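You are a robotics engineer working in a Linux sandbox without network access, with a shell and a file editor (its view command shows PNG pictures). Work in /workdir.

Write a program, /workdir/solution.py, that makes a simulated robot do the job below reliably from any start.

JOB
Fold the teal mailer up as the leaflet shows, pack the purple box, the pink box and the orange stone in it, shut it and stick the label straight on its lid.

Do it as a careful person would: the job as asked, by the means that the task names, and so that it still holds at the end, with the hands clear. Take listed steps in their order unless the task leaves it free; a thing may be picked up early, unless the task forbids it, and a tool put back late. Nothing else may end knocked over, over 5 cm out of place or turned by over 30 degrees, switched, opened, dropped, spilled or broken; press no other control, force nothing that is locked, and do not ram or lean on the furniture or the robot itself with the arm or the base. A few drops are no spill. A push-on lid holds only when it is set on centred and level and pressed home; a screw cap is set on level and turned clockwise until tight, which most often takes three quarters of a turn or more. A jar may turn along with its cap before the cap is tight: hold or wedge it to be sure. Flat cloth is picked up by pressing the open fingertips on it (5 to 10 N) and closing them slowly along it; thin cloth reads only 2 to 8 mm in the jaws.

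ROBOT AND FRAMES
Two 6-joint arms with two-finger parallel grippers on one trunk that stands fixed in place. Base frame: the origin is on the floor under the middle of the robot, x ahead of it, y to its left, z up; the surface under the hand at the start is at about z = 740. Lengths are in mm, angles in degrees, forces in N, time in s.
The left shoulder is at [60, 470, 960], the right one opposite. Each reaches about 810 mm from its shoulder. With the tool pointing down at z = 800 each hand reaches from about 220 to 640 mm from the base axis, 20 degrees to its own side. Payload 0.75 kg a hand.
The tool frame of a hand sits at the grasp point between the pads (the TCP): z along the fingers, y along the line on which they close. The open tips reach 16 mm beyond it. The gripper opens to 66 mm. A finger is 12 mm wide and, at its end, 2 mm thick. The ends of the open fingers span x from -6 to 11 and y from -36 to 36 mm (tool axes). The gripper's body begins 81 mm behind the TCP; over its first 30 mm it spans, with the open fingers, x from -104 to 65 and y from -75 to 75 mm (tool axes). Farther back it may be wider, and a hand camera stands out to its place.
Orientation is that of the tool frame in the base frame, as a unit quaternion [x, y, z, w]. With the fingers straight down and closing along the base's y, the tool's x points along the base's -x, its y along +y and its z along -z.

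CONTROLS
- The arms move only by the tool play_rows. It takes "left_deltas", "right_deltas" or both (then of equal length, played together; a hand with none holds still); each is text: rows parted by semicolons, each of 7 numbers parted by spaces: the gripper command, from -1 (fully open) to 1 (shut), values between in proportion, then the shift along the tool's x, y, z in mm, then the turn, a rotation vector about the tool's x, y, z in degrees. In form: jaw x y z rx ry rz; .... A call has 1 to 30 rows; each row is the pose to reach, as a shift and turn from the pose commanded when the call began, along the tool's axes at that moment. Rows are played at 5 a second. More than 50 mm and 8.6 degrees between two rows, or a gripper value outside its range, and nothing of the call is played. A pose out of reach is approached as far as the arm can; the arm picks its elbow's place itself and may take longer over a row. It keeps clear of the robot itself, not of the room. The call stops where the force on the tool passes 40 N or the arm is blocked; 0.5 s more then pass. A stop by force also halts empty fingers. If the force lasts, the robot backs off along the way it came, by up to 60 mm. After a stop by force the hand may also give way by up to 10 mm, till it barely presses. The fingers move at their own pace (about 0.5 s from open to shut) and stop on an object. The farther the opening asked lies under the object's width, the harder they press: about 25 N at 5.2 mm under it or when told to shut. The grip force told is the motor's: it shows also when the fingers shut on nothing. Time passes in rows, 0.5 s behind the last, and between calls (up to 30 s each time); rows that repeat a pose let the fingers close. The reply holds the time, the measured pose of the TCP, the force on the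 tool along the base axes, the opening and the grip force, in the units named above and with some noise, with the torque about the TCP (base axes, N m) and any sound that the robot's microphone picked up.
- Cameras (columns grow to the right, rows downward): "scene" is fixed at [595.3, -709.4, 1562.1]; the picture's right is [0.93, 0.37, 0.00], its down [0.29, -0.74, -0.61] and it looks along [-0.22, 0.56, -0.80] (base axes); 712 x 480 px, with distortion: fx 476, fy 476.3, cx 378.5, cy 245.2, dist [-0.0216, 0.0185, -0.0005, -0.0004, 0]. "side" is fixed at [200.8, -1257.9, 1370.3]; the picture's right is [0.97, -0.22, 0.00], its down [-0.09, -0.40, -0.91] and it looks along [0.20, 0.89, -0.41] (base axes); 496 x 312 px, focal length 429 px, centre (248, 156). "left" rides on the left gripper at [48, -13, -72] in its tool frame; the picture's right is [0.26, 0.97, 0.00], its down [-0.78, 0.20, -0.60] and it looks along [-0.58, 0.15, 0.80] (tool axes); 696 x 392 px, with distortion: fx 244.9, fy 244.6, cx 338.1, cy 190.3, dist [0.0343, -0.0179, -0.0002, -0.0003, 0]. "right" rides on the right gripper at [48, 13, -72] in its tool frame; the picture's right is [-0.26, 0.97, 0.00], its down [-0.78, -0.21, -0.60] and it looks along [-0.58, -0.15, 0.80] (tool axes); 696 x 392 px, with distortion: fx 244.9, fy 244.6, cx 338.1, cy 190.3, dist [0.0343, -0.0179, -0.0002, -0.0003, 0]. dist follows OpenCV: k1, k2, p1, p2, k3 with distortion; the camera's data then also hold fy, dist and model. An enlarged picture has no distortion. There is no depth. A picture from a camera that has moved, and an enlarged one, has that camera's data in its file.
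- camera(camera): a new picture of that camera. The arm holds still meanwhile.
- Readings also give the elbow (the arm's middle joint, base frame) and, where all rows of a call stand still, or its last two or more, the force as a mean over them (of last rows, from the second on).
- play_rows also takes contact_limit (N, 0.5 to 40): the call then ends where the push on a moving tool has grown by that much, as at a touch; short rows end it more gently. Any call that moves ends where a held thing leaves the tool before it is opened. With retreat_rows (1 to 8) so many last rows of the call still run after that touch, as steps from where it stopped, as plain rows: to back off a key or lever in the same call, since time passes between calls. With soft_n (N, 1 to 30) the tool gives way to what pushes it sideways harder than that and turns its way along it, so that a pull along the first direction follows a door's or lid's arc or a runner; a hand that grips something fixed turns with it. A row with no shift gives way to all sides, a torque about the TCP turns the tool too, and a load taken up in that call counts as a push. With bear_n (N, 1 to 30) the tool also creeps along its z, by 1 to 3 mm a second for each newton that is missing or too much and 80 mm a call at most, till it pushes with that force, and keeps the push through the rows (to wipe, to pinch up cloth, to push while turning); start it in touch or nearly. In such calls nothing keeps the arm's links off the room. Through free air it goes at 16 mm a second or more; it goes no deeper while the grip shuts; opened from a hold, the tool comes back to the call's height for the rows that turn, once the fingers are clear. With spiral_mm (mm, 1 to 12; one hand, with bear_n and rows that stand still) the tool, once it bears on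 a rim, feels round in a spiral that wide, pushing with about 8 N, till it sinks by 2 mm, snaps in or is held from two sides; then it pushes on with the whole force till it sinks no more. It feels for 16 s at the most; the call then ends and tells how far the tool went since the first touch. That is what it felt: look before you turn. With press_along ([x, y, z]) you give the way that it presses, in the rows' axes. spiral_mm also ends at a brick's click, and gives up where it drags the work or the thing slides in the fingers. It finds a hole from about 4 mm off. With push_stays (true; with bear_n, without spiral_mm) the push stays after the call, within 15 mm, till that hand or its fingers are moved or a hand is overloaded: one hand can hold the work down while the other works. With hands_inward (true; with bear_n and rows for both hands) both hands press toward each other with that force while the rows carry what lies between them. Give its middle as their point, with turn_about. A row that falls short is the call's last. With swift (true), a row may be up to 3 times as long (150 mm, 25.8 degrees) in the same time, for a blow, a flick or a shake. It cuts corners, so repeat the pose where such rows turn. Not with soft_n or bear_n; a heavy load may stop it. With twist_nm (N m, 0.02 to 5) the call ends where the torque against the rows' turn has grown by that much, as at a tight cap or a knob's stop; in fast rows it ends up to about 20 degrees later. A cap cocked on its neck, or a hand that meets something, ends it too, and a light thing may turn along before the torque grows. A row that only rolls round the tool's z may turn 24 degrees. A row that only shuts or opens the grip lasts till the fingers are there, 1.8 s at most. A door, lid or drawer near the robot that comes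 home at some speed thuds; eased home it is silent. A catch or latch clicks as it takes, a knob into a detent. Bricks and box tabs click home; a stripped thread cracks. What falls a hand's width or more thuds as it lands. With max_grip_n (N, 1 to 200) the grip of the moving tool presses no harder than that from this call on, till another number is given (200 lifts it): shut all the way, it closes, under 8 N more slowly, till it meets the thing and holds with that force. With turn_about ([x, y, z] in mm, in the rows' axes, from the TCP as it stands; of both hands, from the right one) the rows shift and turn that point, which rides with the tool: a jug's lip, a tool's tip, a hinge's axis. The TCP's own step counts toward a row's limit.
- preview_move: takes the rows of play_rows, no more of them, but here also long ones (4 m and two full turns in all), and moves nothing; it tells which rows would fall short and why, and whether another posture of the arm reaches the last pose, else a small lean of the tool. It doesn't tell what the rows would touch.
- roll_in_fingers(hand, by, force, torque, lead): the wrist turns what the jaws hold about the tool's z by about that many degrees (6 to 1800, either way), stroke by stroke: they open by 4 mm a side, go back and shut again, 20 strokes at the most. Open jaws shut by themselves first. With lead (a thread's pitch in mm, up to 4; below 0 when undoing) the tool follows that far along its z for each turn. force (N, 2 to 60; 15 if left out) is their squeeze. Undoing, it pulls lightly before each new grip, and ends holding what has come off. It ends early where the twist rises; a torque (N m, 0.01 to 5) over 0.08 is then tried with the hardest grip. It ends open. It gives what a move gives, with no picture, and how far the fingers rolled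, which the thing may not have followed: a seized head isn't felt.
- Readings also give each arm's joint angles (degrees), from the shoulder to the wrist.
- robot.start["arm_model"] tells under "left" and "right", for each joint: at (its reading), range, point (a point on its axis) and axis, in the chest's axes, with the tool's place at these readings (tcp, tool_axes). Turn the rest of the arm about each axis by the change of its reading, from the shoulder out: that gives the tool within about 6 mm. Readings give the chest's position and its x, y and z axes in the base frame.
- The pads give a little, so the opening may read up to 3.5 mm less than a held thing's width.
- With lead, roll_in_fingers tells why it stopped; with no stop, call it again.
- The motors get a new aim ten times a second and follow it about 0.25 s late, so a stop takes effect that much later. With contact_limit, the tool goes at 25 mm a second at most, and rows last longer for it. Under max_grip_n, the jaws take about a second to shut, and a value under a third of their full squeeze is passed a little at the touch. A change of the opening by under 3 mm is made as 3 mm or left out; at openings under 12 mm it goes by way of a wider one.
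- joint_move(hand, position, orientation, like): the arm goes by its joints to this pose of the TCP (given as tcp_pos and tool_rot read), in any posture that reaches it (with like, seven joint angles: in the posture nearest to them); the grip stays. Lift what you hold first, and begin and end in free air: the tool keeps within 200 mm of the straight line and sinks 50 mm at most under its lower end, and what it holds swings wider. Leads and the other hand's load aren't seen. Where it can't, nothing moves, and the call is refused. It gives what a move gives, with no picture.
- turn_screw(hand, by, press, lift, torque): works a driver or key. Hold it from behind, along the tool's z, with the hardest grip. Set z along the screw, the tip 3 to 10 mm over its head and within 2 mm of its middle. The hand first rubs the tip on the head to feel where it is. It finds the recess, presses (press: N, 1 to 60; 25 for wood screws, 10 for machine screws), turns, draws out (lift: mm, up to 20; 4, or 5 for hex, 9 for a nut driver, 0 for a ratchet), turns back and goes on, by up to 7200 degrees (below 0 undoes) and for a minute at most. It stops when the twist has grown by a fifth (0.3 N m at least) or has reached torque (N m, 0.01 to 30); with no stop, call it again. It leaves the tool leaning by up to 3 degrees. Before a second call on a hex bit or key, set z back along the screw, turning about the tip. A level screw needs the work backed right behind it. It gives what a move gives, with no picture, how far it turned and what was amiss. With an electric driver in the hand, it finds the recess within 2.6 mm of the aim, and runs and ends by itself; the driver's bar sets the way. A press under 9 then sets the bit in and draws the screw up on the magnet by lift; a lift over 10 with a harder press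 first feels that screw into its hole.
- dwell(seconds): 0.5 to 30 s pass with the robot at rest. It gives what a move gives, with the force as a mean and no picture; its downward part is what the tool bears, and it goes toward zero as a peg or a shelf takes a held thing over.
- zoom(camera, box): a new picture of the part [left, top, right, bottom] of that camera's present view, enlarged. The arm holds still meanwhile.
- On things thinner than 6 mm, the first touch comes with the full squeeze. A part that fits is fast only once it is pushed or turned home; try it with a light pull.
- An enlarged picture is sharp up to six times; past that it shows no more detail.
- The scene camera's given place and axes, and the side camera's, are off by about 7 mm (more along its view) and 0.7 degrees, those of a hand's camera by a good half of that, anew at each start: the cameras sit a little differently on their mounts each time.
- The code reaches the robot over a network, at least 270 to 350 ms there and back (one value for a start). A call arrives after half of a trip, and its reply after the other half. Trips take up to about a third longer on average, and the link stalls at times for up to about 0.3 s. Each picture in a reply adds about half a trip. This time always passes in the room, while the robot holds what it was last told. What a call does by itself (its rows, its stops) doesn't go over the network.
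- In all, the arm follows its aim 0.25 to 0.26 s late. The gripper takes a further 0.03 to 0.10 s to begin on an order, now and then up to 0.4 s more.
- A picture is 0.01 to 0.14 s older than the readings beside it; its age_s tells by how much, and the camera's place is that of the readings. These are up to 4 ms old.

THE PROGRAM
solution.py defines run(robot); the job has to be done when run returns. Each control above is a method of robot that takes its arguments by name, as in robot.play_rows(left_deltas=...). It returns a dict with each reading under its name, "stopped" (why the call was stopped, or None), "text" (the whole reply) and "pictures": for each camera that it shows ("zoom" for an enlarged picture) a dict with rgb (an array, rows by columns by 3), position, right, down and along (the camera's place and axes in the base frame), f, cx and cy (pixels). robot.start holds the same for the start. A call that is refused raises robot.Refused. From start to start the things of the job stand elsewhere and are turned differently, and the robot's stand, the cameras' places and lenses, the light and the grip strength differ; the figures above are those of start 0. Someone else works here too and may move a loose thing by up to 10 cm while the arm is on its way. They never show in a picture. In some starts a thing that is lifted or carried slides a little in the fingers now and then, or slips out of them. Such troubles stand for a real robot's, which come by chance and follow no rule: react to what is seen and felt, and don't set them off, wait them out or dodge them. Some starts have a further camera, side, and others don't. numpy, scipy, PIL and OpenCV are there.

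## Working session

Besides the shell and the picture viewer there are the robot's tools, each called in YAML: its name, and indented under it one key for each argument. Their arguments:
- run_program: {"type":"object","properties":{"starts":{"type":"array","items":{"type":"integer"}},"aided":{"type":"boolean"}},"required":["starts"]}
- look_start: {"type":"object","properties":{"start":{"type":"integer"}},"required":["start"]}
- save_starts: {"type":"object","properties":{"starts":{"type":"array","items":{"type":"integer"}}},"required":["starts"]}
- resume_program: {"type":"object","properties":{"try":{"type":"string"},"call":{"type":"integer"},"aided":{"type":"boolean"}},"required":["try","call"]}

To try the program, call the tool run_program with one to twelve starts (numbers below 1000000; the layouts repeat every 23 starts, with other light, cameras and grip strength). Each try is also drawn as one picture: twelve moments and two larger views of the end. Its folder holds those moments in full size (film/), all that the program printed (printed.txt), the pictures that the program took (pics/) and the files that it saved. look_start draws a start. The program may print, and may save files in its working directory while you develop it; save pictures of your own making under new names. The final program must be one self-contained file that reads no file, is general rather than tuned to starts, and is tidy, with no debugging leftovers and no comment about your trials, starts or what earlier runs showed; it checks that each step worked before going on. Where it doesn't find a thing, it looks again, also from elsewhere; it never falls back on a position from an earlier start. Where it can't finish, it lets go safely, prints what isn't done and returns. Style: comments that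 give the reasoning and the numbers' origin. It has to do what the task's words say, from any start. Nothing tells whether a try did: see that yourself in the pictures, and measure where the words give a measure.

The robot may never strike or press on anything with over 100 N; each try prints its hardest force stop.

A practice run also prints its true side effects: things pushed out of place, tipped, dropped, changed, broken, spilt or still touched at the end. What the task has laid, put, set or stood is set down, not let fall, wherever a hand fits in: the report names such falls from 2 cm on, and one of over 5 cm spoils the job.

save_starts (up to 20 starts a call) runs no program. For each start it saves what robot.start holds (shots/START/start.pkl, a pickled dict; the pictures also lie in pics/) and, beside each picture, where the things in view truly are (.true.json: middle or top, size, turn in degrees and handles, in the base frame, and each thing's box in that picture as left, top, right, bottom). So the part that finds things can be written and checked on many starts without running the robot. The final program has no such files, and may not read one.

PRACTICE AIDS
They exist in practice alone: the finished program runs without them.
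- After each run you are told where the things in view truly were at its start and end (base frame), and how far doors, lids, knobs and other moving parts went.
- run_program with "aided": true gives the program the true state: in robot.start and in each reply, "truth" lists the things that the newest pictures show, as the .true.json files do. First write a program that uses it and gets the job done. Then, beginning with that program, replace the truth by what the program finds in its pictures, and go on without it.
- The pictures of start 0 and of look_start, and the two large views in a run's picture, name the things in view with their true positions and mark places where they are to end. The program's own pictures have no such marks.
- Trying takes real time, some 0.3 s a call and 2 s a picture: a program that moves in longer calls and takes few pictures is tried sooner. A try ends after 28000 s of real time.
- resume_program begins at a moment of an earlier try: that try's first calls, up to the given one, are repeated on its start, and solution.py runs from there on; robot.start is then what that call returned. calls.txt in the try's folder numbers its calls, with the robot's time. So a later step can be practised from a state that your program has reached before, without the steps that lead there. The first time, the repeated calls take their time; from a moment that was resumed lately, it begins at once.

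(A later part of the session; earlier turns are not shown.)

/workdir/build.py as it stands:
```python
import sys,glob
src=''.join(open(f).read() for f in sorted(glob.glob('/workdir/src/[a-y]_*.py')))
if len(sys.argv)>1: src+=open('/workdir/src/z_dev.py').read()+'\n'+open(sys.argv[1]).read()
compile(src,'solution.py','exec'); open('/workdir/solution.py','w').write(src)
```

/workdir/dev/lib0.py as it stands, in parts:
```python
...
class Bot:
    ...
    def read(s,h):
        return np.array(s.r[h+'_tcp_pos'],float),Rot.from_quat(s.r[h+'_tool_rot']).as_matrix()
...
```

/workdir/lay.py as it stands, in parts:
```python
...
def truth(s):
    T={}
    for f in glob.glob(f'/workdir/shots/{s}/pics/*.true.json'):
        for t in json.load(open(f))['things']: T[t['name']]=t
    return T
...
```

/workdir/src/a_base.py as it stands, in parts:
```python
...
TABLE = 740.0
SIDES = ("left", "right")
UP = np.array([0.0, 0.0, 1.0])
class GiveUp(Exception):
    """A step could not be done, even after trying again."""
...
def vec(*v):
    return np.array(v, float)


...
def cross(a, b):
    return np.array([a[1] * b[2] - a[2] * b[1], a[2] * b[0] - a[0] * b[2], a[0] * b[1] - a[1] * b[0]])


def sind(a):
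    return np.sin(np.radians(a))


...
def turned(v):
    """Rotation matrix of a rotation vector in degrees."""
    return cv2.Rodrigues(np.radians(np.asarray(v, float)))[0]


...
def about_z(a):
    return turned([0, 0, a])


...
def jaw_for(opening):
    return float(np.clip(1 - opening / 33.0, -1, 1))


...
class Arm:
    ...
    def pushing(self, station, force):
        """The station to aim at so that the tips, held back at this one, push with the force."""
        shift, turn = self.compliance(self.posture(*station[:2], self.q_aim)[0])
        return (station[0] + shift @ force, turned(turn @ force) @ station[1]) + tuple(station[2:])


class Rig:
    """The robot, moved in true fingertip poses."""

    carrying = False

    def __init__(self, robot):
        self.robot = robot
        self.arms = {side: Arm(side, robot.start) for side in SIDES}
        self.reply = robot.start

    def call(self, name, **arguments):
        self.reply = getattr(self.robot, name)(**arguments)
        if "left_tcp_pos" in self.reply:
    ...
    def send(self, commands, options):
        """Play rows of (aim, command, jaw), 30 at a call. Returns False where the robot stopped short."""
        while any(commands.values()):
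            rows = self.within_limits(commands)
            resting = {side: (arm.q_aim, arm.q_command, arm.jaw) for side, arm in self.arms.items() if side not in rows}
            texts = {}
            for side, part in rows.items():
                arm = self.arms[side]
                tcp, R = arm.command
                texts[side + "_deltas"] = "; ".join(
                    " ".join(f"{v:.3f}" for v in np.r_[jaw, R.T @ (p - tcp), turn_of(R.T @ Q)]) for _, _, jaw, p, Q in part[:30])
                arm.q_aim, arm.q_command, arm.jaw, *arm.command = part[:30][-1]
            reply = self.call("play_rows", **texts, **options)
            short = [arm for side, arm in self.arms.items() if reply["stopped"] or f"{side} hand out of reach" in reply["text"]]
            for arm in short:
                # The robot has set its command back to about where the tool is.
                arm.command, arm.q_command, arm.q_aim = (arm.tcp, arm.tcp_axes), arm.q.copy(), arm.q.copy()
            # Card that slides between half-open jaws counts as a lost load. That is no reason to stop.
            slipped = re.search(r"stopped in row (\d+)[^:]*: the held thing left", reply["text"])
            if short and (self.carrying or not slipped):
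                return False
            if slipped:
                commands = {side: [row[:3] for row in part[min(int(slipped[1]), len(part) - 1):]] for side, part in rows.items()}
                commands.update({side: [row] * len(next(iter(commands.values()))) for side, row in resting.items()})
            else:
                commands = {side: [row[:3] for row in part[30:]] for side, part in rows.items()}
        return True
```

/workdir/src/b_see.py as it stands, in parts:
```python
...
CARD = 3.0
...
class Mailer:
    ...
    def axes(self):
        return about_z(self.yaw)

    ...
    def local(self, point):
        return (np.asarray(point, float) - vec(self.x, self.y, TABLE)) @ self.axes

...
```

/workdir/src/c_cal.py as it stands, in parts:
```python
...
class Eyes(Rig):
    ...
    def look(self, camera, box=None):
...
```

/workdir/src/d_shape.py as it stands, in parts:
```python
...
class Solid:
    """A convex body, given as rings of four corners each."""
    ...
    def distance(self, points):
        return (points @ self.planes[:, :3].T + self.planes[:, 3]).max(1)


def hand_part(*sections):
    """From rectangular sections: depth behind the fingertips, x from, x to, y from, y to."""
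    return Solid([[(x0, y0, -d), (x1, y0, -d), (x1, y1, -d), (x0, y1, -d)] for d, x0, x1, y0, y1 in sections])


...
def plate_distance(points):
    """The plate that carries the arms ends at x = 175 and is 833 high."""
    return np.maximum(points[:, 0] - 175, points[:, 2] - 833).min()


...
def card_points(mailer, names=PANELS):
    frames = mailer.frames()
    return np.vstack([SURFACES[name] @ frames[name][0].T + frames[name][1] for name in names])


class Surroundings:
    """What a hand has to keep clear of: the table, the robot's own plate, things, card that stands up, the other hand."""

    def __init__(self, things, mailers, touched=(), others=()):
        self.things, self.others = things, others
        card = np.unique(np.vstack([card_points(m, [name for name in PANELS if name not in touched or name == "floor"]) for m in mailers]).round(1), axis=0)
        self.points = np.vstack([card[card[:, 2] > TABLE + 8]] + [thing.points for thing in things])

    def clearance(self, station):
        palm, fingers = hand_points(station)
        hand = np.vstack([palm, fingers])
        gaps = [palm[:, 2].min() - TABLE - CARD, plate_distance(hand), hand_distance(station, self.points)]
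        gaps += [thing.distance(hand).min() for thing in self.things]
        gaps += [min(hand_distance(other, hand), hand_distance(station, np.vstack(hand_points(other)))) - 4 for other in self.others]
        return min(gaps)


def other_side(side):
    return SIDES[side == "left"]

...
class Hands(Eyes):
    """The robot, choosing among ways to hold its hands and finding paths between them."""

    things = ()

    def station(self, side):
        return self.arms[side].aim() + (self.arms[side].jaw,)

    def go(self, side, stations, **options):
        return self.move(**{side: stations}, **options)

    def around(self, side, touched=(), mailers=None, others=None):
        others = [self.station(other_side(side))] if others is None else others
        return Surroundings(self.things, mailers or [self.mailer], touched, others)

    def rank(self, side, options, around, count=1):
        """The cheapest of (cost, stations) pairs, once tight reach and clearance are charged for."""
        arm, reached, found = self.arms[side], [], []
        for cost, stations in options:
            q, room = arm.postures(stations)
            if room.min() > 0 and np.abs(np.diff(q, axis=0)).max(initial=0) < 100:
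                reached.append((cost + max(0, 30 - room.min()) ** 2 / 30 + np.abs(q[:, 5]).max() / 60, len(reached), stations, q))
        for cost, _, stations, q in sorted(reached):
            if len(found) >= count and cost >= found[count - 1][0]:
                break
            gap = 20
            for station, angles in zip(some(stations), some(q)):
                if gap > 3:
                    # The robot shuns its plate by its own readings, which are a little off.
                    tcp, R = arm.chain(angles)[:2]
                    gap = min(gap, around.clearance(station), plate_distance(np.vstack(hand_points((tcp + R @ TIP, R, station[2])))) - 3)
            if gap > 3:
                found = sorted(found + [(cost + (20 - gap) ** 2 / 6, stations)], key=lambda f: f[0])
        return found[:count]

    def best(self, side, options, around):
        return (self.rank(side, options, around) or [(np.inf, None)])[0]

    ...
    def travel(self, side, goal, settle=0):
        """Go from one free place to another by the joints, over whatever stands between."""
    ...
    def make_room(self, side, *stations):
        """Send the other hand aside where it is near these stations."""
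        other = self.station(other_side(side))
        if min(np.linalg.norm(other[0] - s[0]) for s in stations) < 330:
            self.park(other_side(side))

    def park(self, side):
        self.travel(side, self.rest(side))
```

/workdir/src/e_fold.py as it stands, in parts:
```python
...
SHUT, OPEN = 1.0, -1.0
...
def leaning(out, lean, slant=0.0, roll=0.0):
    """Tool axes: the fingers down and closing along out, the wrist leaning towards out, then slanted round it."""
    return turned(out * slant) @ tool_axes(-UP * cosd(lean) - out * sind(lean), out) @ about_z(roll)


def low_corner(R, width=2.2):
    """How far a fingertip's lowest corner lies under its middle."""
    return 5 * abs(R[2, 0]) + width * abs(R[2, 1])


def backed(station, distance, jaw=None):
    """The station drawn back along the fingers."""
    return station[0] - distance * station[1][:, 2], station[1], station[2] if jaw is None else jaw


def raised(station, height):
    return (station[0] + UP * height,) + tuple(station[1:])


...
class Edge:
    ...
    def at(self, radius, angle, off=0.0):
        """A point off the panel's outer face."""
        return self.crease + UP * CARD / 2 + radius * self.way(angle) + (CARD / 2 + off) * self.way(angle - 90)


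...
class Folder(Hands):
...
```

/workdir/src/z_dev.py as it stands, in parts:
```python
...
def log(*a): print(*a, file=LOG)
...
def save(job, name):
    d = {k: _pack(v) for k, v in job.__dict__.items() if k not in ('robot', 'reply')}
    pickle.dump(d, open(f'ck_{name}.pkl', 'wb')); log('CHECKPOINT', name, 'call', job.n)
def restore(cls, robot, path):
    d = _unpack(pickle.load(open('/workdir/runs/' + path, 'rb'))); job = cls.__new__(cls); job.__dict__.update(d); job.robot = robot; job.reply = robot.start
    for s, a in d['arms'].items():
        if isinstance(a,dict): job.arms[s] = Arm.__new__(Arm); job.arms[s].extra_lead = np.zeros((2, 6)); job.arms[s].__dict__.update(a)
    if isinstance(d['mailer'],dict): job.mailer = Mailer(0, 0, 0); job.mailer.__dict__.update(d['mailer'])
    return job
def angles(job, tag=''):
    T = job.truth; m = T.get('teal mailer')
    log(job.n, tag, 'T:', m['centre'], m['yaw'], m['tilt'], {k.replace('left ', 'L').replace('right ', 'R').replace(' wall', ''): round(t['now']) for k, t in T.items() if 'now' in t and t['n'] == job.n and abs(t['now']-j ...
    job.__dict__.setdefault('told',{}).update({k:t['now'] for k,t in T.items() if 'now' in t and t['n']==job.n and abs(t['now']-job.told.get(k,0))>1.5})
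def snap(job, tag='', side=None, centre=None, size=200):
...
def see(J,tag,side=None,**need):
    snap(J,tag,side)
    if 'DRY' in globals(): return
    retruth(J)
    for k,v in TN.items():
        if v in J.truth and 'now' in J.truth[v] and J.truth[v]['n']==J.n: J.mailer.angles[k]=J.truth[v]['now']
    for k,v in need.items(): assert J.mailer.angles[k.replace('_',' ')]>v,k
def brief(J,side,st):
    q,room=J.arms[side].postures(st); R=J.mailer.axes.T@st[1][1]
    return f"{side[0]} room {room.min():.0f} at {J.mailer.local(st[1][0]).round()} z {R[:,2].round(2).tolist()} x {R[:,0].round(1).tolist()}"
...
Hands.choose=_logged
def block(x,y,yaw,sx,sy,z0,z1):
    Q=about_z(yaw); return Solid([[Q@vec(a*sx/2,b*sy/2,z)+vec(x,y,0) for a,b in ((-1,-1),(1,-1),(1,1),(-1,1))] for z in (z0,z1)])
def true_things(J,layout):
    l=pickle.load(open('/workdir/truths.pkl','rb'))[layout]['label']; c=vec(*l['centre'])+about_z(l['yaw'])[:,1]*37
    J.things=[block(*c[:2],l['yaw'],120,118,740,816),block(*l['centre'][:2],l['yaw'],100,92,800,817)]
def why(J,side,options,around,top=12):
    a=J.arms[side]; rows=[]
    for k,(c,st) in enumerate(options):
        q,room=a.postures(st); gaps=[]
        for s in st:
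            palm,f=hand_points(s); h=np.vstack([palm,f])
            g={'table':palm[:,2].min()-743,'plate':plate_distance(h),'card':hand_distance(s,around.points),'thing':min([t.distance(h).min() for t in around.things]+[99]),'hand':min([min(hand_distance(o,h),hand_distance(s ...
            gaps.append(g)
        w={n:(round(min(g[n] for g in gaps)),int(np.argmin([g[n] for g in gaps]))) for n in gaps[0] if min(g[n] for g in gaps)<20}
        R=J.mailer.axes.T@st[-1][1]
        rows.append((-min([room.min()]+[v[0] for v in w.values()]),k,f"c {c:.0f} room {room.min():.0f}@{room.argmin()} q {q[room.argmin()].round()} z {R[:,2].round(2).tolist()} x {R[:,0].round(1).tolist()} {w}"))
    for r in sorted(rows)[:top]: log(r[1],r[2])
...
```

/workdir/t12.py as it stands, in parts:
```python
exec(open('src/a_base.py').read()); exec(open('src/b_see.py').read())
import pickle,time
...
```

View /workdir/runs/062_start22/film.png

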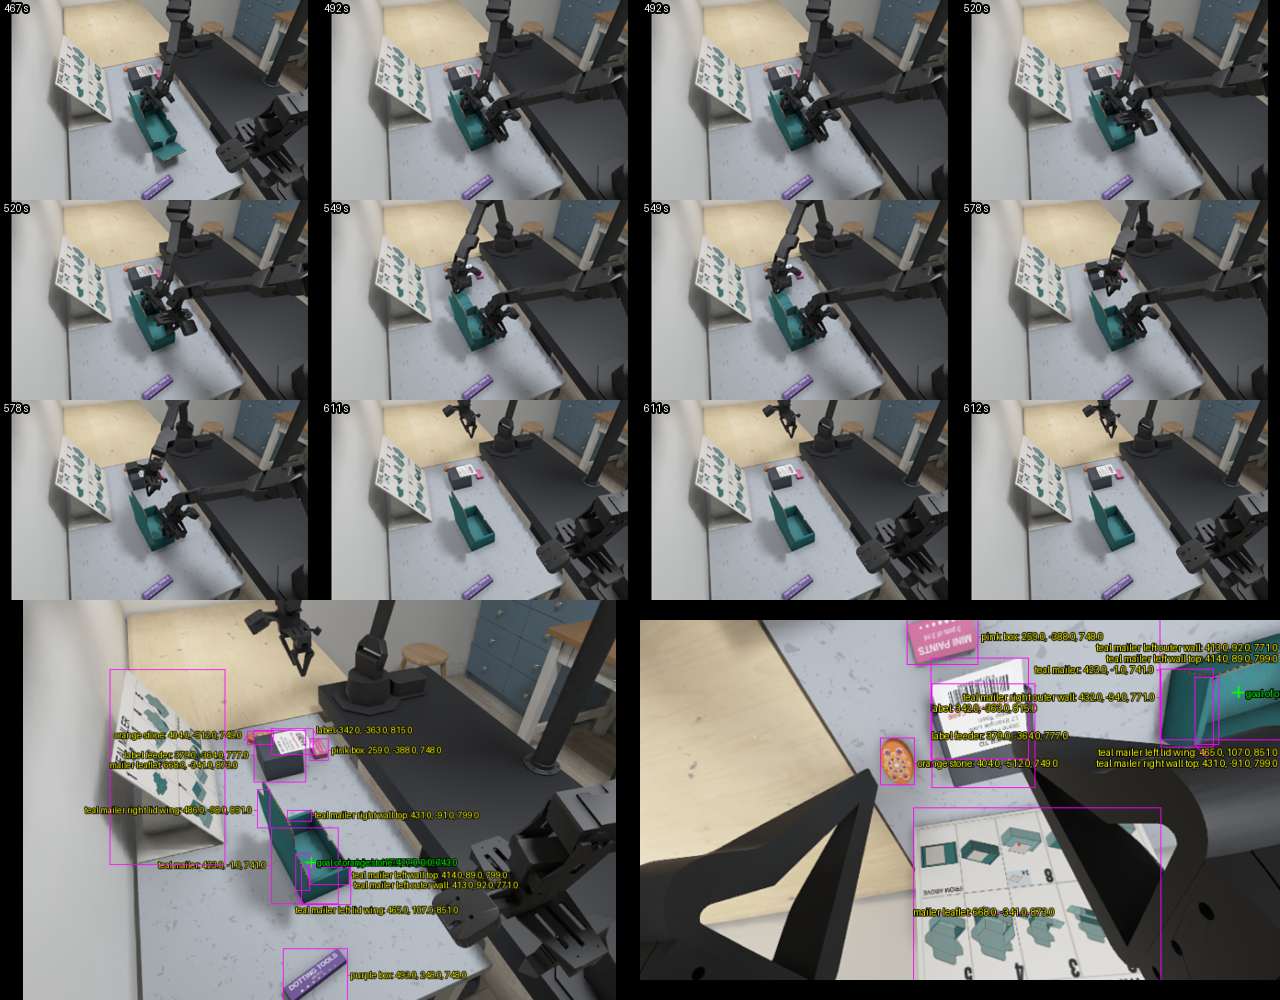

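```bash
cd /workdir && python3 - <<'E'
import re
p='src/d_shape.py'; s=open(p).read()
s=s.replace('''def hand_part(*sections):''','''def block(middle, axes, size):
    return Solid([[middle + axes @ (vec(a, b, c) * size / 2) for a, b in ((-1, -1), (1, -1), (1, 1), (-1, 1))] for c in (-1, 1)])


def hand_part(*sections):''')
s=s.replace('''    def __init__(self, things, mailers, touched=(), others=()):
        self.things, self.others = things, others''','''    def __init__(self, things, mailers, touched=(), others=(), load=None):
        self.things, self.others, self.load = things, others, load''')
s=s.replace('''for other in self.others]
        return min(gaps)''','''for other in self.others]
        if self.load:
            tip, R = station[:2]
            gaps += [self.load.distance((self.points - tip) @ R).min(), plate_distance(self.load.points @ R.T + tip)]
            gaps += [thing.distance(self.load.points @ R.T + tip).min() for thing in self.things]
        return min(gaps)''')
s=s.replace('''    things = ()

''','''    things = {}          # what stands on the table, by name
    load = None          # what a hand is carrying, about its fingertips

''')
s=s.replace('''        return Surroundings(self.things, mailers or [self.mailer], touched, others)''','''        things = [thing.solid for name, thing in self.things.items() if name not in touched]
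        return Surroundings(things, mailers or [self.mailer], touched, others, self.load)''')
s=s.replace('''def hand_part(*sections):''','''class Thing:
    """A block that stands level: its middle, the heading of its first side, and its size."""

    def __init__(self, middle, yaw, size):
        self.middle, self.yaw, self.size = np.array(middle, float), yaw, np.array(size, float)
        self.axes = about_z(yaw)
        self.solid = block(self.middle, self.axes, self.size)


def hand_part(*sections):''')
open(p,'w').write(s)
p='src/a_base.py'; s=open(p).read()
s=s.replace("    carrying = False\n","    load = None\n").replace("self.carrying or not","self.load or not")
open(p,'w').write(s)
p='src/z_dev.py'; s=open(p).read()
a=s.index('def block(x,y'); b=s.index('def why(')
s=s[:a]+'''def true_things(J,layout):
    T=pickle.load(open('/workdir/truths.pkl','rb'))[layout]; l=T['label']; c=vec(*l['centre'])+about_z(l['yaw'])[:,1]*37
    J.things={'feeder':Thing((*c[:2],778),l['yaw'],(120,118,76)),'label':Thing((*l['centre'][:2],812),l['yaw'],(100,92,8))}
    for n,size in GOODS.items():
        t=getattr(J,'truth',{}).get(n,T[n]); J.things[n]=Thing(t['centre'],t['yaw']+90*(n=='orange stone'),size)
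'''+s[b:]
open(p,'w').write(s)
E
cat > src/f_pack.py <<'E'


# ---------------------------------------------------------------- packing

GOODS = {"orange stone": (83, 53, 18), "pink box": (78, 40, 16), "purple box": (118, 28, 16)}

# The three do not fit side by side with room for fingers, so the long box goes across the other two.
# All stay clear of the walls, where the lid's wings and flap come down.
# name: X and Y in the mailer, the height of what it lies on, the turn of its long side, the grip in N.
BERTHS = {"orange stone": (-28, 4, CARD, 90, 20), "pink box": (37, 4, CARD, 90, 10), "purple box": (3, -4, CARD + 18, 0, 10)}


class Packer(Folder):
    def berth(self, name):
        x, y, z, turn, _ = BERTHS[name]
        return Thing(self.mailer.at(x, y, z + GOODS[name][2] / 2), self.mailer.yaw + turn, GOODS[name])

    def carry_ways(self, name):
        """Ways to take a thing across its width and lay it in its berth, leaning away from the upright lid."""
        thing, berth = self.things[name], self.berth(name)
        length, width, height = thing.size
        lengthwise = BERTHS[name][3] == 0
        for lean in (12, 16, 20, 25):
            for roll in (0, 180):
                for end in (0, 180):
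                    for slant in (0, -12, 12) if lengthwise else (0,):
                        back = turned(self.mailer.axes[:, 0] * lean)
                        level = leaning(berth.axes[:, 1], 0, slant, roll)
                        R = about_z(thing.yaw - berth.yaw + end) @ (level if lengthwise else back @ level)
                        low = UP * (4 + low_corner(R) - height / 2)
                        # A box that is held by its long sides has to tip with the hand, and lands on one edge.
                        rest = berth.middle + low + UP * lengthwise * width / 2 * sind(lean)
                        take, lay = (thing.middle + low, R, jaw_for(width + 30)), (rest, back @ level, jaw_for(width + 6))
                        yield lean / 3 + abs(slant) / 4, [raised(take, 70), take, backed(lay, 78), lay]

    def pack(self, name):
        plans = {side: self.best(side, self.carry_ways(name), self.around(side, [name], others=[])) for side in SIDES}
        side = min(plans, key=lambda side: plans[side][0])
        if plans[side][1] is None:
            raise GiveUp(f"no hand can bring the {name} into the mailer")
        above, take, over, lay = plans[side][1]
        arm, thing = self.arms[side], self.things.pop(name)
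        log(name, side, plans[side][0], brief(self, side, [over, lay]))
        self.make_room(side, above, over)
        self.travel(side, above)
        self.go(side, [raised(take, 24)], settle=1)
        self.go(side, [take], step=8)
        self.go(side, [take[:2] + (SHUT,)] * 6, max_grip_n=BERTHS[name][4])
        self.note(side, "grip", True)
        self.load = block((thing.middle - take[0]) @ take[1], take[1].T @ thing.axes, thing.size)
        self.go(side, [raised(take[:2] + (SHUT,), 70)], step=15)
        self.note(side, "lifted", True)
        self.travel(side, over[:2] + (SHUT,))
        self.go(side, [backed(lay, 25, SHUT)], step=15, settle=1)
        self.note(side, "over", True)
        self.go(side, [lay[:2], arm.pushing(lay[:2], -2 * UP)], step=6, free=False)
        self.note(side, "down")
        self.load = None
        self.go(side, [lay] * 3 + [over], step=15, max_grip_n=200)
        self.things[name] = self.berth(name)
        self.park(side)
E
cat > x.py <<'E'
def run(robot):
    J=restore(Packer,robot,'062_start22/ck_tray.pkl'); true_things(J,22); J.loud=1
    J.mailer.angles.update({k:90 for k in J.mailer.angles if k.split()[0] in('front','back','outer','top','inner')})
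    def note(side,t,pic=False):
        _note(J,side,t)
        if pic: snap(J,t,side if t=='grip' else None)
    _note=Folder.note; J.note=note
    v=J.look('right',[270,200,560,392]); cv2.imwrite('leaf.png',v.rgb[::-1,::-1,::-1])
    for n in GOODS:
        J.pack(n); see(J,'packed'); t=J.truth[n]; log(n,J.mailer.local(t['centre']),t['yaw']-J.mailer.yaw,t['tilt'])
    del J.note; save(J,'packed')
E
python3 build.py x.py && python3 dry.py 22 -v | cut -c1-200
```

```text
Traceback (most recent call last):
  File "/workdir/dry.py", line 28, in <module>
    try: G['run'](Fake()); print('dry run ok')
         ~~~~~~~~^^^^^^^^
  File "/workdir/solution.py", line 1627, in run
    J.pack(n); see(J,'packed'); t=J.truth[n]; log(n,J.mailer.local(t['centre']),t['yaw']-J.mailer.yaw,t['tilt'])
    ~~~~~~^^^
  File "/workdir/solution.py", line 1453, in pack
    raise GiveUp(f"no hand can bring the {name} into the mailer")
<run_path>.GiveUp: no hand can bring the orange stone into the mailer
```

```bash
cd /workdir && cat > x2.py <<'E'
def run(robot):
    J=restore(Packer,robot,'062_start22/ck_tray.pkl'); true_things(J,22); J.loud=1
    J.mailer.angles.update({k:90 for k in J.mailer.angles if k.split()[0] in('front','back','outer','top','inner')})
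    for n,s in zip(GOODS,('right','right','left')):
        log(n); why(J,s,J.carry_ways(n),J.around(s,[n],others=[]),6)
E
python3 build.py x2.py && python3 dry.py 22 -v | cut -c1-200
```

```text
dry run ok
orange stone
7 c 5 room 14@3 q [  58.   62.   45.  -14.   63. -123.] z [-0.0, 0.28, -0.96] x [-0.0, 1.0, 0.3] {'card': (5, 3), 'thing': (18, 1)}
11 c 7 room 21@3 q [  60.   60.   51.  -18.   58. -119.] z [0.0, 0.34, -0.94] x [-0.0, 0.9, 0.3] {'card': (4, 3), 'thing': (19, 1)}
3 c 4 room 6@3 q [  57.   65.   39.  -10.   68. -127.] z [-0.0, 0.21, -0.98] x [-0.0, 1.0, 0.2] {'card': (3, 3), 'thing': (17, 1)}
15 c 8 room 26@3 q [  61.   58.   56.  -25.   53. -113.] z [0.0, 0.42, -0.91] x [-0.0, 0.9, 0.4] {'card': (2, 3)}
6 c 5 room -6@0 q [  -6.    6.  134.   -3.   23. -174.] z [-0.0, 0.28, -0.96] x [-0.0, 1.0, 0.3] {'card': (5, 3), 'thing': (6, 1)}
2 c 4 room -10@0 q [  -6.    7.  131.   -1.   29. -175.] z [-0.0, 0.21, -0.98] x [-0.0, 1.0, 0.2] {'card': (3, 3), 'thing': (8, 1)}
pink box
10 c 7 room 54@3 q [  55.   49.   73.  -21.   46. -119.] z [0.0, 0.34, -0.94] x [-0.0, 0.9, 0.3] {'plate': (9, 1), 'card': (-3, 1), 'thing': (-2, 1)}
2 c 4 room 46@3 q [  53.   52.   66.  -10.   54. -128.] z [-0.0, 0.21, -0.98] x [-0.0, 1.0, 0.2] {'plate': (9, 1), 'card': (-4, 1), 'thing': (-3, 1)}
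6 c 5 room 50@3 q [  54.   50.   70.  -15.   50. -124.] z [-0.0, 0.28, -0.96] x [-0.0, 1.0, 0.3] {'plate': (9, 1), 'card': (-4, 1), 'thing': (-4, 1)}
14 c 8 room 57@3 q [  57.   48.   77.  -29.   42. -111.] z [0.0, 0.42, -0.91] x [-0.0, 0.9, 0.4] {'plate': (10, 1), 'card': (-3, 1), 'thing': (-4, 1)}
3 c 4 room 21@1 q [ 11.  11. 153.  42.  17.  63.] z [-0.0, 0.21, -0.98] x [-0.0, 1.0, 0.2] {'plate': (7, 1), 'card': (-5, 1), 'thing': (-3, 1)}
7 c 5 room 28@1 q [  7.  11. 154.  54.  19.  47.] z [-0.0, 0.28, -0.96] x [-0.0, 1.0, 0.3] {'plate': (6, 1), 'card': (-5, 1), 'thing': (-2, 1)}
purple box
0 c 4 room 23@2 q [ 58.  52.  46. -10.  76. -22.] z [-0.0, 0.21, -0.98] x [-1.0, -0.0, 0.0] {'card': (3, 3)}
3 c 4 room 23@2 q [ 58.  52.  46. -10.  76. -22.] z [-0.0, 0.21, -0.98] x [-1.0, -0.0, 0.0] {'card': (3, 3)}
6 c 4 room 27@3 q [ 57.  58.  49. -11.  67. 158.] z [-0.0, 0.21, -0.98] x [1.0, 0.0, 0.0] {'card': (3, 3)}
9 c 4 room 27@3 q [ 57.  58.  49. -11.  67. 158.] z [-0.0, 0.21, -0.98] x [1.0, 0.0, 0.0] {'card': (3, 3)}
12 c 5 room 28@3 q [ 58.  58.  50. -15.  65. -19.] z [-0.0, 0.28, -0.96] x [-1.0, -0.0, 0.0] {'card': (3, 3)}
15 c 5 room 28@3 q [ 58.  58.  50. -15.  65. -19.] z [-0.0, 0.28, -0.96] x [-1.0, -0.0, 0.0] {'card': (3, 3)}
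```

```bash
cd /workdir && python3 - <<'E'
p='src/d_shape.py'; s=open(p).read()
s=s.replace('''            if room.min() > 0 and np.abs(np.diff(q, axis=0)).max(initial=0) < 100:
''','''            # Between stations that are near each other the hand goes straight, so no joint may swing round.
            near = np.linalg.norm(np.diff([s[0] for s in stations], axis=0), axis=1) < 90
            if room.min() > 0 and np.abs(np.diff(q, axis=0))[near].max(initial=0) < 100:
''')
open(p,'w').write(s)
p='src/f_pack.py'; s=open(p).read()
a=s.index('    def carry_ways'); b=s.index('    def pack')
s=s[:a]+'''    def carry_ways(self, thing, berth):
        """Ways to take a thing across its width and lay it in its berth, tipped a little away from the lid if need be."""
        length, width, height = thing.size
        for slant, lean, roll, along in itertools.product((0, -10, 10, -20, 20, -30, 30), (0, -8, 8), (0, 180), (0, -0.2, 0.2)):
            grip = leaning(vec(0, 1, 0), lean, slant, roll)
            spot = vec(along * length, 0, 3.5 + low_corner(grip, width / 2) - height / 2)
            for spare, end, tip in itertools.product((26, 14), (0, 180), (0, 14)):
                take = (thing.middle + thing.axes @ spot, thing.axes @ grip, jaw_for(width + spare))
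                Q = turned(self.mailer.axes[:, 0] * tip) @ berth.axes @ about_z(end)
                lay = (berth.middle + UP * (np.abs(Q[2]) @ thing.size - height) / 2 + Q @ spot, Q @ grip, jaw_for(width + 6))
                cost = abs(slant) / 8 + abs(lean) + 25 * abs(along) + (26 - spare) / 3 + tip / 3
                yield cost, [raised(take, 70), take, backed(lay, 78), lay]

'''+s[b:]
s=s.replace("self.carry_ways(name)","self.carry_ways(self.things[name], self.berth(name))")
s=s.replace("(3, -4, CARD + 18","(3, 0, CARD + 18")
open(p,'w').write(s)
p='src/a_base.py'; s=open(p).read()
s=s.replace("import re\n","import itertools\nimport re\n")
open(p,'w').write(s)
E
cat > x2.py <<'E'
def run(robot):
    J=restore(Packer,robot,'062_start22/ck_tray.pkl'); J.loud=1
    J.mailer.angles.update({k:90 for k in J.mailer.angles if k.split()[0] in('front','back','outer','top','inner')})
    J.mailer.x,J.mailer.y,J.mailer.yaw=385,20,-90; J.truth={}
    for k in range(23):
        true_things(J,k); out=[]; t0=time.time()
        for n in GOODS:
            out.append(' '.join(f"{J.best(s,J.carry_ways(J.things[n],J.berth(n)),J.around(s,[n],others=[]))[0]:.0f}" for s in SIDES)); J.things[n]=J.berth(n)
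        log(k,out,round(time.time()-t0,1))
E
python3 build.py x2.py && python3 dry.py 22 -v | cut -c1-200
```

```text
dry run ok
0 ['inf 49', 'inf 42', 'inf inf'] 2.7
1 ['inf 41', 'inf 42', 'inf inf'] 3.1
2 ['inf 43', '51 42', 'inf inf'] 3.0
3 ['inf 43', 'inf 53', 'inf inf'] 3.0
4 ['inf 32', 'inf inf', 'inf inf'] 2.8
5 ['inf 32', 'inf 42', 'inf inf'] 2.9
6 ['inf inf', 'inf 42', 'inf inf'] 3.0
7 ['inf 43', 'inf 42', 'inf inf'] 3.0
8 ['inf inf', 'inf 42', 'inf inf'] 2.7
9 ['inf 32', 'inf 42', 'inf inf'] 3.3
10 ['inf 43', 'inf 43', 'inf inf'] 2.7
11 ['inf 32', 'inf 42', 'inf inf'] 3.3
12 ['inf 32', 'inf 42', 'inf inf'] 3.4
13 ['inf 38', 'inf 42', 'inf inf'] 3.2
14 ['inf inf', 'inf 56', 'inf inf'] 3.0
15 ['inf 32', 'inf 42', 'inf inf'] 3.2
16 ['inf 58', 'inf inf', 'inf inf'] 2.9
17 ['inf 32', 'inf 42', 'inf inf'] 3.4
18 ['inf 38', 'inf 61', 'inf inf'] 3.5
19 ['inf 32', 'inf 42', 'inf inf'] 3.7
20 ['inf 38', 'inf inf', 'inf inf'] 3.5
21 ['inf 32', 'inf 49', 'inf inf'] 2.9
22 ['inf 38', 'inf inf', 'inf inf'] 2.9
```

```bash
cd /workdir && sed -i 's/0, 3.5 + low_corner(grip, width \/ 2)/0, 5.5 + low_corner(grip, width \/ 2)/' src/f_pack.py && cat > x2.py <<'E'
def run(robot):
    J=restore(Packer,robot,'062_start22/ck_tray.pkl'); J.loud=1
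    J.mailer.angles.update({k:90 for k in J.mailer.angles if k.split()[0] in('front','back','outer','top','inner')})
    J.mailer.x,J.mailer.y,J.mailer.yaw=385,20,-90; J.truth={}
    for k in (4,22):
        true_things(J,k); out=[]; t0=time.time()
        for n,s in zip(GOODS,('right','right','left')):
            log(k,n)
            if n!='orange stone': why(J,s,J.carry_ways(J.things[n],J.berth(n)),J.around(s,[n],others=[]),4)
            J.things[n]=J.berth(n)
E
python3 build.py x2.py && python3 dry.py 22 -v | cut -c1-200
```

```text
dry run ok
4 orange stone
4 pink box
36 c 9 room 3@1 q [ 13.   7. 159.   1.  14. 106.] z [0.0, 0.0, -1.0] x [-0.0, 1.0, 0.0] {'plate': (0, 1), 'card': (-2, 1), 'thing': (-2, 1)}
37 c 14 room 3@1 q [ 13.   7. 159.   1.  14. 106.] z [0.0, 0.24, -0.97] x [-0.0, 1.0, 0.2] {'plate': (0, 1), 'card': (-2, 1), 'thing': (-2, 1)}
15 c 14 room 5@1 q [ 14.   7. 158.   0.  15. -73.] z [0.0, 0.24, -0.97] x [0.0, 1.0, 0.2] {'plate': (0, 1), 'card': (-4, 3), 'thing': (-2, 1)}
14 c 9 room 5@1 q [ 14.   7. 158.   0.  15. -73.] z [0.0, 0.0, -1.0] x [0.0, 1.0, 0.0] {'plate': (0, 1), 'card': (-5, 3), 'thing': (-2, 1)}
4 purple box
49 c 13 room 62@3 q [ 62.  46.  74. -24.  51. -13.] z [0.0, 0.37, -0.93] x [-1.0, 0.0, 0.0] {'plate': (5, 1), 'card': (3, 3), 'thing': (3, 3)}
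53 c 17 room 62@3 q [ 62.  46.  74. -24.  51. -13.] z [0.0, 0.37, -0.93] x [-1.0, 0.0, 0.0] {'plate': (5, 1), 'card': (3, 3), 'thing': (3, 3)}
65 c 18 room 50@3 q [ 63.  50.  65. -23.  55. -14.] z [0.0, 0.37, -0.93] x [-1.0, 0.0, 0.0] {'card': (3, 3), 'thing': (5, 3)}
69 c 22 room 50@3 q [ 63.  50.  65. -23.  55. -14.] z [0.0, 0.37, -0.93] x [-1.0, 0.0, 0.0] {'card': (3, 3), 'thing': (5, 3)}
22 orange stone
22 pink box
132 c 17 room 9@2 q [  58.   59.   36.   -4.   92. -123.] z [0.14, -0.0, -0.99] x [-0.0, 1.0, -0.0] {'card': (-2, 1), 'thing': (-2, 1)}
133 c 22 room 39@3 q [  62.   54.   60.  -17.   67. -111.] z [0.14, 0.24, -0.96] x [-0.0, 1.0, 0.2] {'card': (-2, 1), 'thing': (-2, 1)}
433 c 7 room 59@3 q [ 65.  47.  79. -43.  46.  93.] z [0.0, 0.56, -0.83] x [-0.0, -0.8, -0.6] {'plate': (9, 1), 'card': (-3, 1), 'thing': (-3, 1)}
456 c 2 room 54@3 q [  61.   49.   73.  -22.   50. -107.] z [0.0, 0.34, -0.94] x [-0.0, 0.9, 0.3] {'plate': (9, 1), 'card': (-3, 1), 'thing': (-3, 1)}
22 purple box
49 c 13 room 62@3 q [ 62.  46.  74. -24.  51. -13.] z [0.0, 0.37, -0.93] x [-1.0, 0.0, 0.0] {'card': (3, 3), 'thing': (3, 3)}
53 c 17 room 62@3 q [ 62.  46.  74. -24.  51. -13.] z [0.0, 0.37, -0.93] x [-1.0, 0.0, 0.0] {'card': (3, 3), 'thing': (3, 3)}
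57 c 18 room 73@3 q [ 61.  43.  81. -25.  47. -12.] z [0.0, 0.37, -0.93] x [-1.0, 0.0, 0.0] {'card': (3, 3), 'thing': (3, 3)}
61 c 22 room 73@3 q [ 61.  43.  81. -25.  47. -12.] z [0.0, 0.37, -0.93] x [-1.0, 0.0, 0.0] {'card': (3, 3), 'thing': (3, 3)}
```

```bash
cd /workdir && python3 - <<'E'
p='src/f_pack.py'; s=open(p).read()
s=s.replace('''    def pack(self, name):
        plans = {side: self.best(side, self.carry_ways(self.things[name], self.berth(name)), self.around(side, [name], others=[])) for side in SIDES}
        side = min(plans, key=lambda side: plans[side][0])
        if plans[side][1] is None:
            raise GiveUp(f"no hand can bring the {name} into the mailer")
        above, take, over, lay = plans[side][1]
''','''    def room_round(self, name, thing):
        """The gap between a thing at this place and all else."""
        around, points = self.around("left", [name], others=[]), thing.solid.points
        gaps = [other.distance(points).min() for other in around.things]
        return min(gaps + [thing.solid.distance(np.vstack([around.points, card_points(self.mailer)])).min(), points[:, 0].min() - 175])

    def shove_ways(self, name):
        """Ways to push a thing out of a tight spot with two fingertips, towards the middle of the table."""
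        thing = self.things[name]
        for k, s, distance in itertools.product((0, 1), (1, -1), (40, 70, 100, 130)):
            way = s * thing.axes[:, k]
            rooms = [self.room_round(name, Thing(thing.middle + way * d, thing.yaw, thing.size)) for d in range(10, distance + 1, 10)]
            gain = np.linalg.norm(thing.middle - MIDDLE) - np.linalg.norm(thing.middle + way * distance - MIDDLE)
            if min(rooms) > 0:
                for slant, lean, roll in itertools.product((0, -15, 15, -30, 30), (0, -8, 8), (0, 180)):
                    R = leaning(cross(UP, way), lean, slant, roll)
                    start = thing.middle - way * (thing.size[k] / 2 + 14) + UP * (5 + low_corner(R, 10) - thing.size[2] / 2)
                    stations = [(start + shift, R, jaw_for(16)) for shift in (70 * UP, 0, way * (distance + 9), way * distance, way * distance + 70 * UP)]
                    yield abs(slant) / 8 + abs(lean) / 2 + distance / 10 - gain / 5 - min(rooms[-1], 60), stations

    def either(self, options, touched):
        """The hand that has the cheaper way, and that way."""
        options = list(options)
        plans = {side: self.best(side, options, self.around(side, touched, others=[])) for side in SIDES}
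        side = min(plans, key=lambda side: plans[side][0])
        return side, plans[side][1]

    def shove(self, name):
        side, stations = self.either(self.shove_ways(name), [name])
        if stations is None:
            raise GiveUp(f"the hands have no room at the {name}")
        self.make_room(side, *stations)
        self.travel(side, stations[0])
        self.go(side, stations[1:], step=12, free=False)
        thing = self.things[name]
        self.things[name] = Thing(thing.middle + stations[3][0] - stations[1][0], thing.yaw, thing.size)
        log('shove', stations[3][0] - stations[1][0])

    def pack(self, name):
        side, stations = self.either(self.carry_ways(self.things[name], self.berth(name)), [name])
        if stations is None:
            return self.shove(name)
        above, take, over, lay = stations
''').replace("log(name, side, plans[side][0], brief","log(name, side, brief")
s=s.replace("GOODS = {","MIDDLE = vec(385, 0, TABLE)\nGOODS = {").replace("(3, 0, CARD + 18","(3, 4, CARD + 18")
s=s.replace("        self.park(side)\n","        self.park(side)\n        return True\n")
open(p,'w').write(s)
E
cat > x.py <<'E'
def run(robot):
    J=restore(Packer,robot,'062_start22/ck_tray.pkl'); true_things(J,22); J.loud=1
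    J.mailer.angles.update({k:90 for k in J.mailer.angles if k.split()[0] in('front','back','outer','top','inner')})
    def note(side,t,pic=False):
        _note(J,side,t)
        if pic: snap(J,t,side if t=='grip' else None)
    _note=Folder.note; J.note=note
    v=J.look('right',[270,200,560,392]); cv2.imwrite('leaf.png',v.rgb[::-1,::-1,::-1])
    for n in GOODS:
        if not J.pack(n):
            J.park('right'); snap(J,'shoved',centre=J.things[n].middle)
            if 'DRY' not in globals(): t=J.truth[n]; log(t); J.things[n]=Thing(t['centre'],t['yaw'],GOODS[n])
            assert J.pack(n)
        see(J,'packed'); t=J.truth[n]; log(n,J.mailer.local(t['centre']),t['yaw']-J.mailer.yaw,t['tilt'])
    del J.note; save(J,'packed')
E
python3 build.py x.py && python3 dry.py 22 -v | cut -c1-200
```

```text
orange stone right r room 39 at [-28.   4.  14.] z [-0.14, 0.34, -0.93] x [0.0, 0.9, 0.3]
257 grip A [507.4 -72.6  10.8] B [505.  -72.   10.5] aimz 10.7 F [-0.8  1.4 -0.1] o 2.4 0.0 other 4
259 lifted A [507.4 -72.6  80.8] B [505.  -72.   80.5] aimz 80.7 F [-0.8  1.4 -0.1] o 2.4 0.0 other 4
263 over A [-25.7  -4.5  37.1] B [-23.3  -4.4  36.8] aimz 36.9 F [-0.8  1.4 -0.1] o 2.4 0.0 other 4
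265 down A [-27.7   2.2   9.9] B [-25.3   2.3   9.6] aimz 9.7 F [-0.8  1.4 -0.1] o 2.4 0.0 other 4
orange stone [506.2 -72.3   9. ] -16.0 0
Traceback (most recent call last):
  File "/workdir/dry.py", line 28, in <module>
    try: G['run'](Fake()); print('dry run ok')
         ~~~~~~~~^^^^^^^^
  File "/workdir/solution.py", line 1664, in run
    if not J.pack(n):
           ~~~~~~^^^
  File "/workdir/solution.py", line 1489, in pack
    return self.shove(name)
           ~~~~~~~~~~^^^^^^
  File "/workdir/solution.py", line 1478, in shove
    raise GiveUp(f"the hands have no room at the {name}")
<run_path>.GiveUp: the hands have no room at the pink box
```

```bash
cd /workdir && cat > x2.py <<'E'
def run(robot):
    J=restore(Packer,robot,'062_start22/ck_tray.pkl'); J.loud=1
    J.mailer.angles.update({k:90 for k in J.mailer.angles if k.split()[0] in('front','back','outer','top','inner')})
    true_things(J,22); n='pink box'
    log(J.room_round(n,J.things[n]), len(list(J.shove_ways(n))))
    why(J,'right',J.shove_ways(n),J.around('right',[n],others=[]),8)
E
python3 build.py x2.py && python3 dry.py 22 -v | cut -c1-200
```

```text
dry run ok
37.49350000000004 270
126 c -38 room 25@1 q [  -6.   10.  154.   44.   21. -136.] z [-0.26, 0.04, -0.97] x [1.0, -0.2, -0.3] {'plate': (4, 1), 'card': (4, 2), 'thing': (4, 2)}
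127 c -38 room 25@1 q [ -8.  11. 154.  44.  22.  43.] z [-0.26, 0.04, -0.97] x [-1.0, 0.2, 0.3] {'plate': (4, 1), 'card': (4, 2), 'thing': (4, 2)}
120 c -40 room 21@1 q [ 10.   9. 153.   0.  17. -78.] z [0.0, 0.0, -1.0] x [1.0, -0.2, 0.0] {'plate': (5, 1), 'card': (3, 2), 'thing': (3, 2)}
121 c -40 room 21@1 q [  9.   9. 154.   1.  17. 100.] z [0.0, 0.0, -1.0] x [-1.0, 0.2, 0.0] {'plate': (5, 1), 'card': (3, 2), 'thing': (3, 2)}
132 c -38 room 49@1 q [ 24.  13. 149. -29.  28. -37.] z [0.26, -0.04, -0.97] x [1.0, -0.2, 0.3] {'plate': (6, 1), 'card': (2, 2), 'thing': (2, 2)}
133 c -38 room 47@1 q [ 23.  12. 150. -29.  28. 142.] z [0.26, -0.04, -0.97] x [-1.0, 0.2, -0.3] {'plate': (7, 1), 'card': (2, 2), 'thing': (2, 2)}
138 c -36 room 27@2 q [  -7.   16.  154.   70.   32. -162.] z [-0.49, 0.08, -0.87] x [0.9, -0.1, -0.5] {'plate': (2, 1), 'card': (5, 2), 'thing': (5, 2)}
139 c -36 room 27@2 q [ -8.  17. 154.  70.  32.  16.] z [-0.49, 0.08, -0.87] x [-0.9, 0.1, 0.5] {'plate': (2, 1), 'card': (5, 2), 'thing': (5, 2)}
```

```bash
cd /workdir && python3 - <<'E'
p='src/f_pack.py'; s=open(p).read()
s=s.replace("(0, -8, 8), (0, 180)):\n                    R = leaning(cross","(0, -8, 8), (0, 90, 180, 270)):\n                    R = leaning(cross")
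s=s.replace("(start + shift, R, jaw_for(16))","(start + shift, R, SHUT if roll % 180 else jaw_for(16))")
open(p,'w').write(s)
E
python3 build.py x.py && python3 dry.py 22 -v | cut -c1-200
```

```text
orange stone right r room 39 at [-28.   4.  14.] z [-0.14, 0.34, -0.93] x [0.0, 0.9, 0.3]
257 grip A [507.4 -72.6  10.8] B [505.  -72.   10.5] aimz 10.7 F [-0.8  1.4 -0.1] o 2.4 0.0 other 4
259 lifted A [507.4 -72.6  80.8] B [505.  -72.   80.5] aimz 80.7 F [-0.8  1.4 -0.1] o 2.4 0.0 other 4
263 over A [-25.7  -4.5  37.1] B [-23.3  -4.4  36.8] aimz 36.9 F [-0.8  1.4 -0.1] o 2.4 0.0 other 4
265 down A [-27.7   2.2   9.9] B [-25.3   2.3   9.6] aimz 9.7 F [-0.8  1.4 -0.1] o 2.4 0.0 other 4
orange stone [506.2 -72.3   9. ] -16.0 0
shove [ 2.1 39.9  0. ]
shove [  6.8 129.8   0. ]
Traceback (most recent call last):
  File "/workdir/dry.py", line 28, in <module>
    try: G['run'](Fake()); print('dry run ok')
         ~~~~~~~~^^^^^^^^
  File "/workdir/solution.py", line 1667, in run
    assert J.pack(n)
           ~~~~~~^^^
AssertionError
```

```bash
cd /workdir && python3 - <<'E'
p='src/f_pack.py'; s=open(p).read()
s=s.replace('''        """The gap between a thing at this place and all else."""
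        around, points = self.around("left", [name], others=[]), thing.solid.points
        gaps = [other.distance(points).min() for other in around.things]
        return min(gaps + [thing.solid.distance(np.vstack([around.points, card_points(self.mailer)])).min(), points[:, 0].min() - 175])''','''        """The gap, seen from above, between a thing at this place and all else."""
        points = np.vstack([other.solid.points for n, other in self.things.items() if n != name] + [card_points(self.mailer)])
        return min(thing.gap(points), thing.solid.points[:, 0].min() - 175)''')
s=s.replace("abs(slant) / 8 + abs(lean) + 25","abs(slant) / 8 + 2.5 * abs(lean) + 25")
s=s.replace("if min(rooms) > 0:","if min(rooms) > min(0, self.room_round(name, thing) - 4):")
open(p,'w').write(s)
p='src/d_shape.py'; s=open(p).read()
s=s.replace('''        self.solid = block(self.middle, self.axes, self.size)
''','''        self.solid = block(self.middle, self.axes, self.size)

    def gap(self, points):
        """How near the points come, seen from above."""
        return (np.abs((points - self.middle) @ self.axes) - self.size / 2)[:, :2].max(1).min()
''')
open(p,'w').write(s)
E
python3 build.py x.py && python3 dry.py 22 -v | cut -c1-200
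```

```text
orange stone right r room 22 at [-28.  21.  23.] z [0.0, 0.41, -0.91] x [0.0, 0.9, 0.4]
257 grip A [502.8 -88.6   6.4] B [500.5 -87.9   6.4] aimz 6.4 F [-0.8  1.4 -0.1] o 2.4 0.0 other 4
259 lifted A [502.8 -88.6  76.4] B [500.5 -87.9  76.4] aimz 76.4 F [-0.8  1.4 -0.1] o 2.4 0.0 other 4
263 over A [-29.2  10.6  46.1] B [-26.8  10.6  46.1] aimz 46.1 F [-0.8  1.4 -0.1] o 2.4 0.0 other 4
265 down A [-28.1  18.6  19. ] B [-25.7  18.6  19. ] aimz 19.0 F [-0.8  1.4 -0.1] o 2.4 0.0 other 4
orange stone [506.2 -72.3   9. ] -16.0 0
shove [ 2.1 39.9  0. ]
shove [  6.8 129.8   0. ]
Traceback (most recent call last):
  File "/workdir/dry.py", line 28, in <module>
    try: G['run'](Fake()); print('dry run ok')
         ~~~~~~~~^^^^^^^^
  File "/workdir/solution.py", line 1670, in run
    assert J.pack(n)
           ~~~~~~^^^
AssertionError
```

```bash
cd /workdir && python3 - <<'E'
p='src/f_pack.py'; s=open(p).read()
s=s.replace("- min(rooms[-1], 60), stations","- 2 * min(rooms[-1], 60), stations")
s=s.replace("self.best(side, options, self.around(side, touched, others=[]))","self.best(side, options, self.around(side, touched, others=[]), 10)")
open(p,'w').write(s)
p='src/d_shape.py'; s=open(p).read()
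s=s.replace("def rank(self, side, options, around, count=1):","def rank(self, side, options, around, count=1, wanted=20):")
s=s.replace("            gap = 20\n","            gap = wanted\n").replace("(20 - gap) ** 2 / 6","(wanted - gap) ** 2 / 6")
s=s.replace('''    def best(self, side, options, around):
        return (self.rank(side, options, around) or''','''    def best(self, side, options, around, wanted=20):
        return (self.rank(side, options, around, 1, wanted) or''')
open(p,'w').write(s)
E
python3 build.py x.py && python3 dry.py 22 -v | cut -c1-200
```

```text
dry run ok
orange stone right r room 28 at [-28.   5.  19.] z [0.0, 0.41, -0.91] x [0.0, 0.9, 0.4]
257 grip A [507.4 -72.7   6.4] B [505.  -72.    6.4] aimz 6.4 F [-0.8  1.4 -0.1] o 2.4 0.0 other 4
259 lifted A [507.4 -72.7  76.4] B [505.  -72.   76.4] aimz 76.4 F [-0.8  1.4 -0.1] o 2.4 0.0 other 4
263 over A [-29.2  -5.5  42.1] B [-26.8  -5.5  42.1] aimz 42.1 F [-0.8  1.4 -0.1] o 2.4 0.0 other 4
265 down A [-28.1   2.6  15.1] B [-25.7   2.6  15.1] aimz 15.1 F [-0.8  1.4 -0.1] o 2.4 0.0 other 4
orange stone [506.2 -72.3   9. ] -16.0 0
shove [  -6.8 -129.8    0. ]
pink box right r room 36 at [37.  4. 20.] z [0.14, 0.24, -0.96] x [-0.0, 1.0, 0.2]
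277 grip A [ 495.9 -225.1    8.5] B [ 496.3 -222.7    8.1] aimz 8.3 F [-0.8  1.4 -0.1] o 2.4 0.0 other 4
279 lifted A [ 495.9 -225.1   78.5] B [ 496.3 -222.7   78.1] aimz 78.3 F [-0.8  1.4 -0.1] o 2.4 0.0 other 4
283 over A [34.7 -2.1 44.7] B [32.3 -2.  44.3] aimz 44.5 F [-0.8  1.4 -0.1] o 2.4 0.0 other 4
285 down A [38.9  2.  17.3] B [36.5  2.1 17. ] aimz 17.1 F [-0.8  1.4 -0.1] o 2.4 0.0 other 4
pink box [ 367.7 -203.6    8. ] -9.0 0
purple box left l room 32 at [ 3.  4. 32.] z [0.0, 0.37, -0.93] x [-1.0, -0.0, -0.0]
293 grip A [-241.5   95.4    7.6] B [-239.2   95.8    7.3] aimz 7.4 F [1.4 3.8 0.3] o 2.4 0.1 other 2
295 lifted A [-241.5   95.4   77.6] B [-239.2   95.8   77.3] aimz 77.4 F [1.4 3.8 0.3] o 2.4 0.1 other 2
299 over A [ 3.  -6.3 54.3] B [ 3.  -4.1 55.2] aimz 54.8 F [1.4 3.8 0.3] o 2.4 0.1 other 2
301 down A [ 1.8  3.4 28.2] B [ 1.8  1.2 27.3] aimz 27.7 F [1.4 3.8 0.3] o 2.4 0.1 other 2
purple box [-240.3   95.6    8. ] -80.0 0
CHECKPOINT packed call 305
```

```bash
cd /workdir && python3 - <<'E'
p='src/f_pack.py'; s=open(p).read()
s=s.replace("(40, 70, 100, 130)","range(40, 200, 30)").replace("if min(rooms) > min(0,","if gain > -15 and min(rooms) > min(0,")
open(p,'w').write(s)
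E
python3 build.py x.py && python3 dry.py 22 -v | cut -c1-200 | grep -v " A "
```

```text
dry run ok
orange stone right r room 28 at [-28.   5.  19.] z [0.0, 0.41, -0.91] x [0.0, 0.9, 0.4]
orange stone [506.2 -72.3   9. ] -16.0 0
shove [  9.9 189.7   0. ]
pink box right r room 51 at [37.  5. 18.] z [0.0, 0.24, -0.97] x [-0.0, 1.0, 0.2]
pink box [ 367.7 -203.6    8. ] -9.0 0
purple box left l room 32 at [ 3.  4. 32.] z [0.0, 0.37, -0.93] x [-1.0, -0.0, -0.0]
purple box [-240.3   95.6    8. ] -80.0 0
CHECKPOINT packed call 304
```

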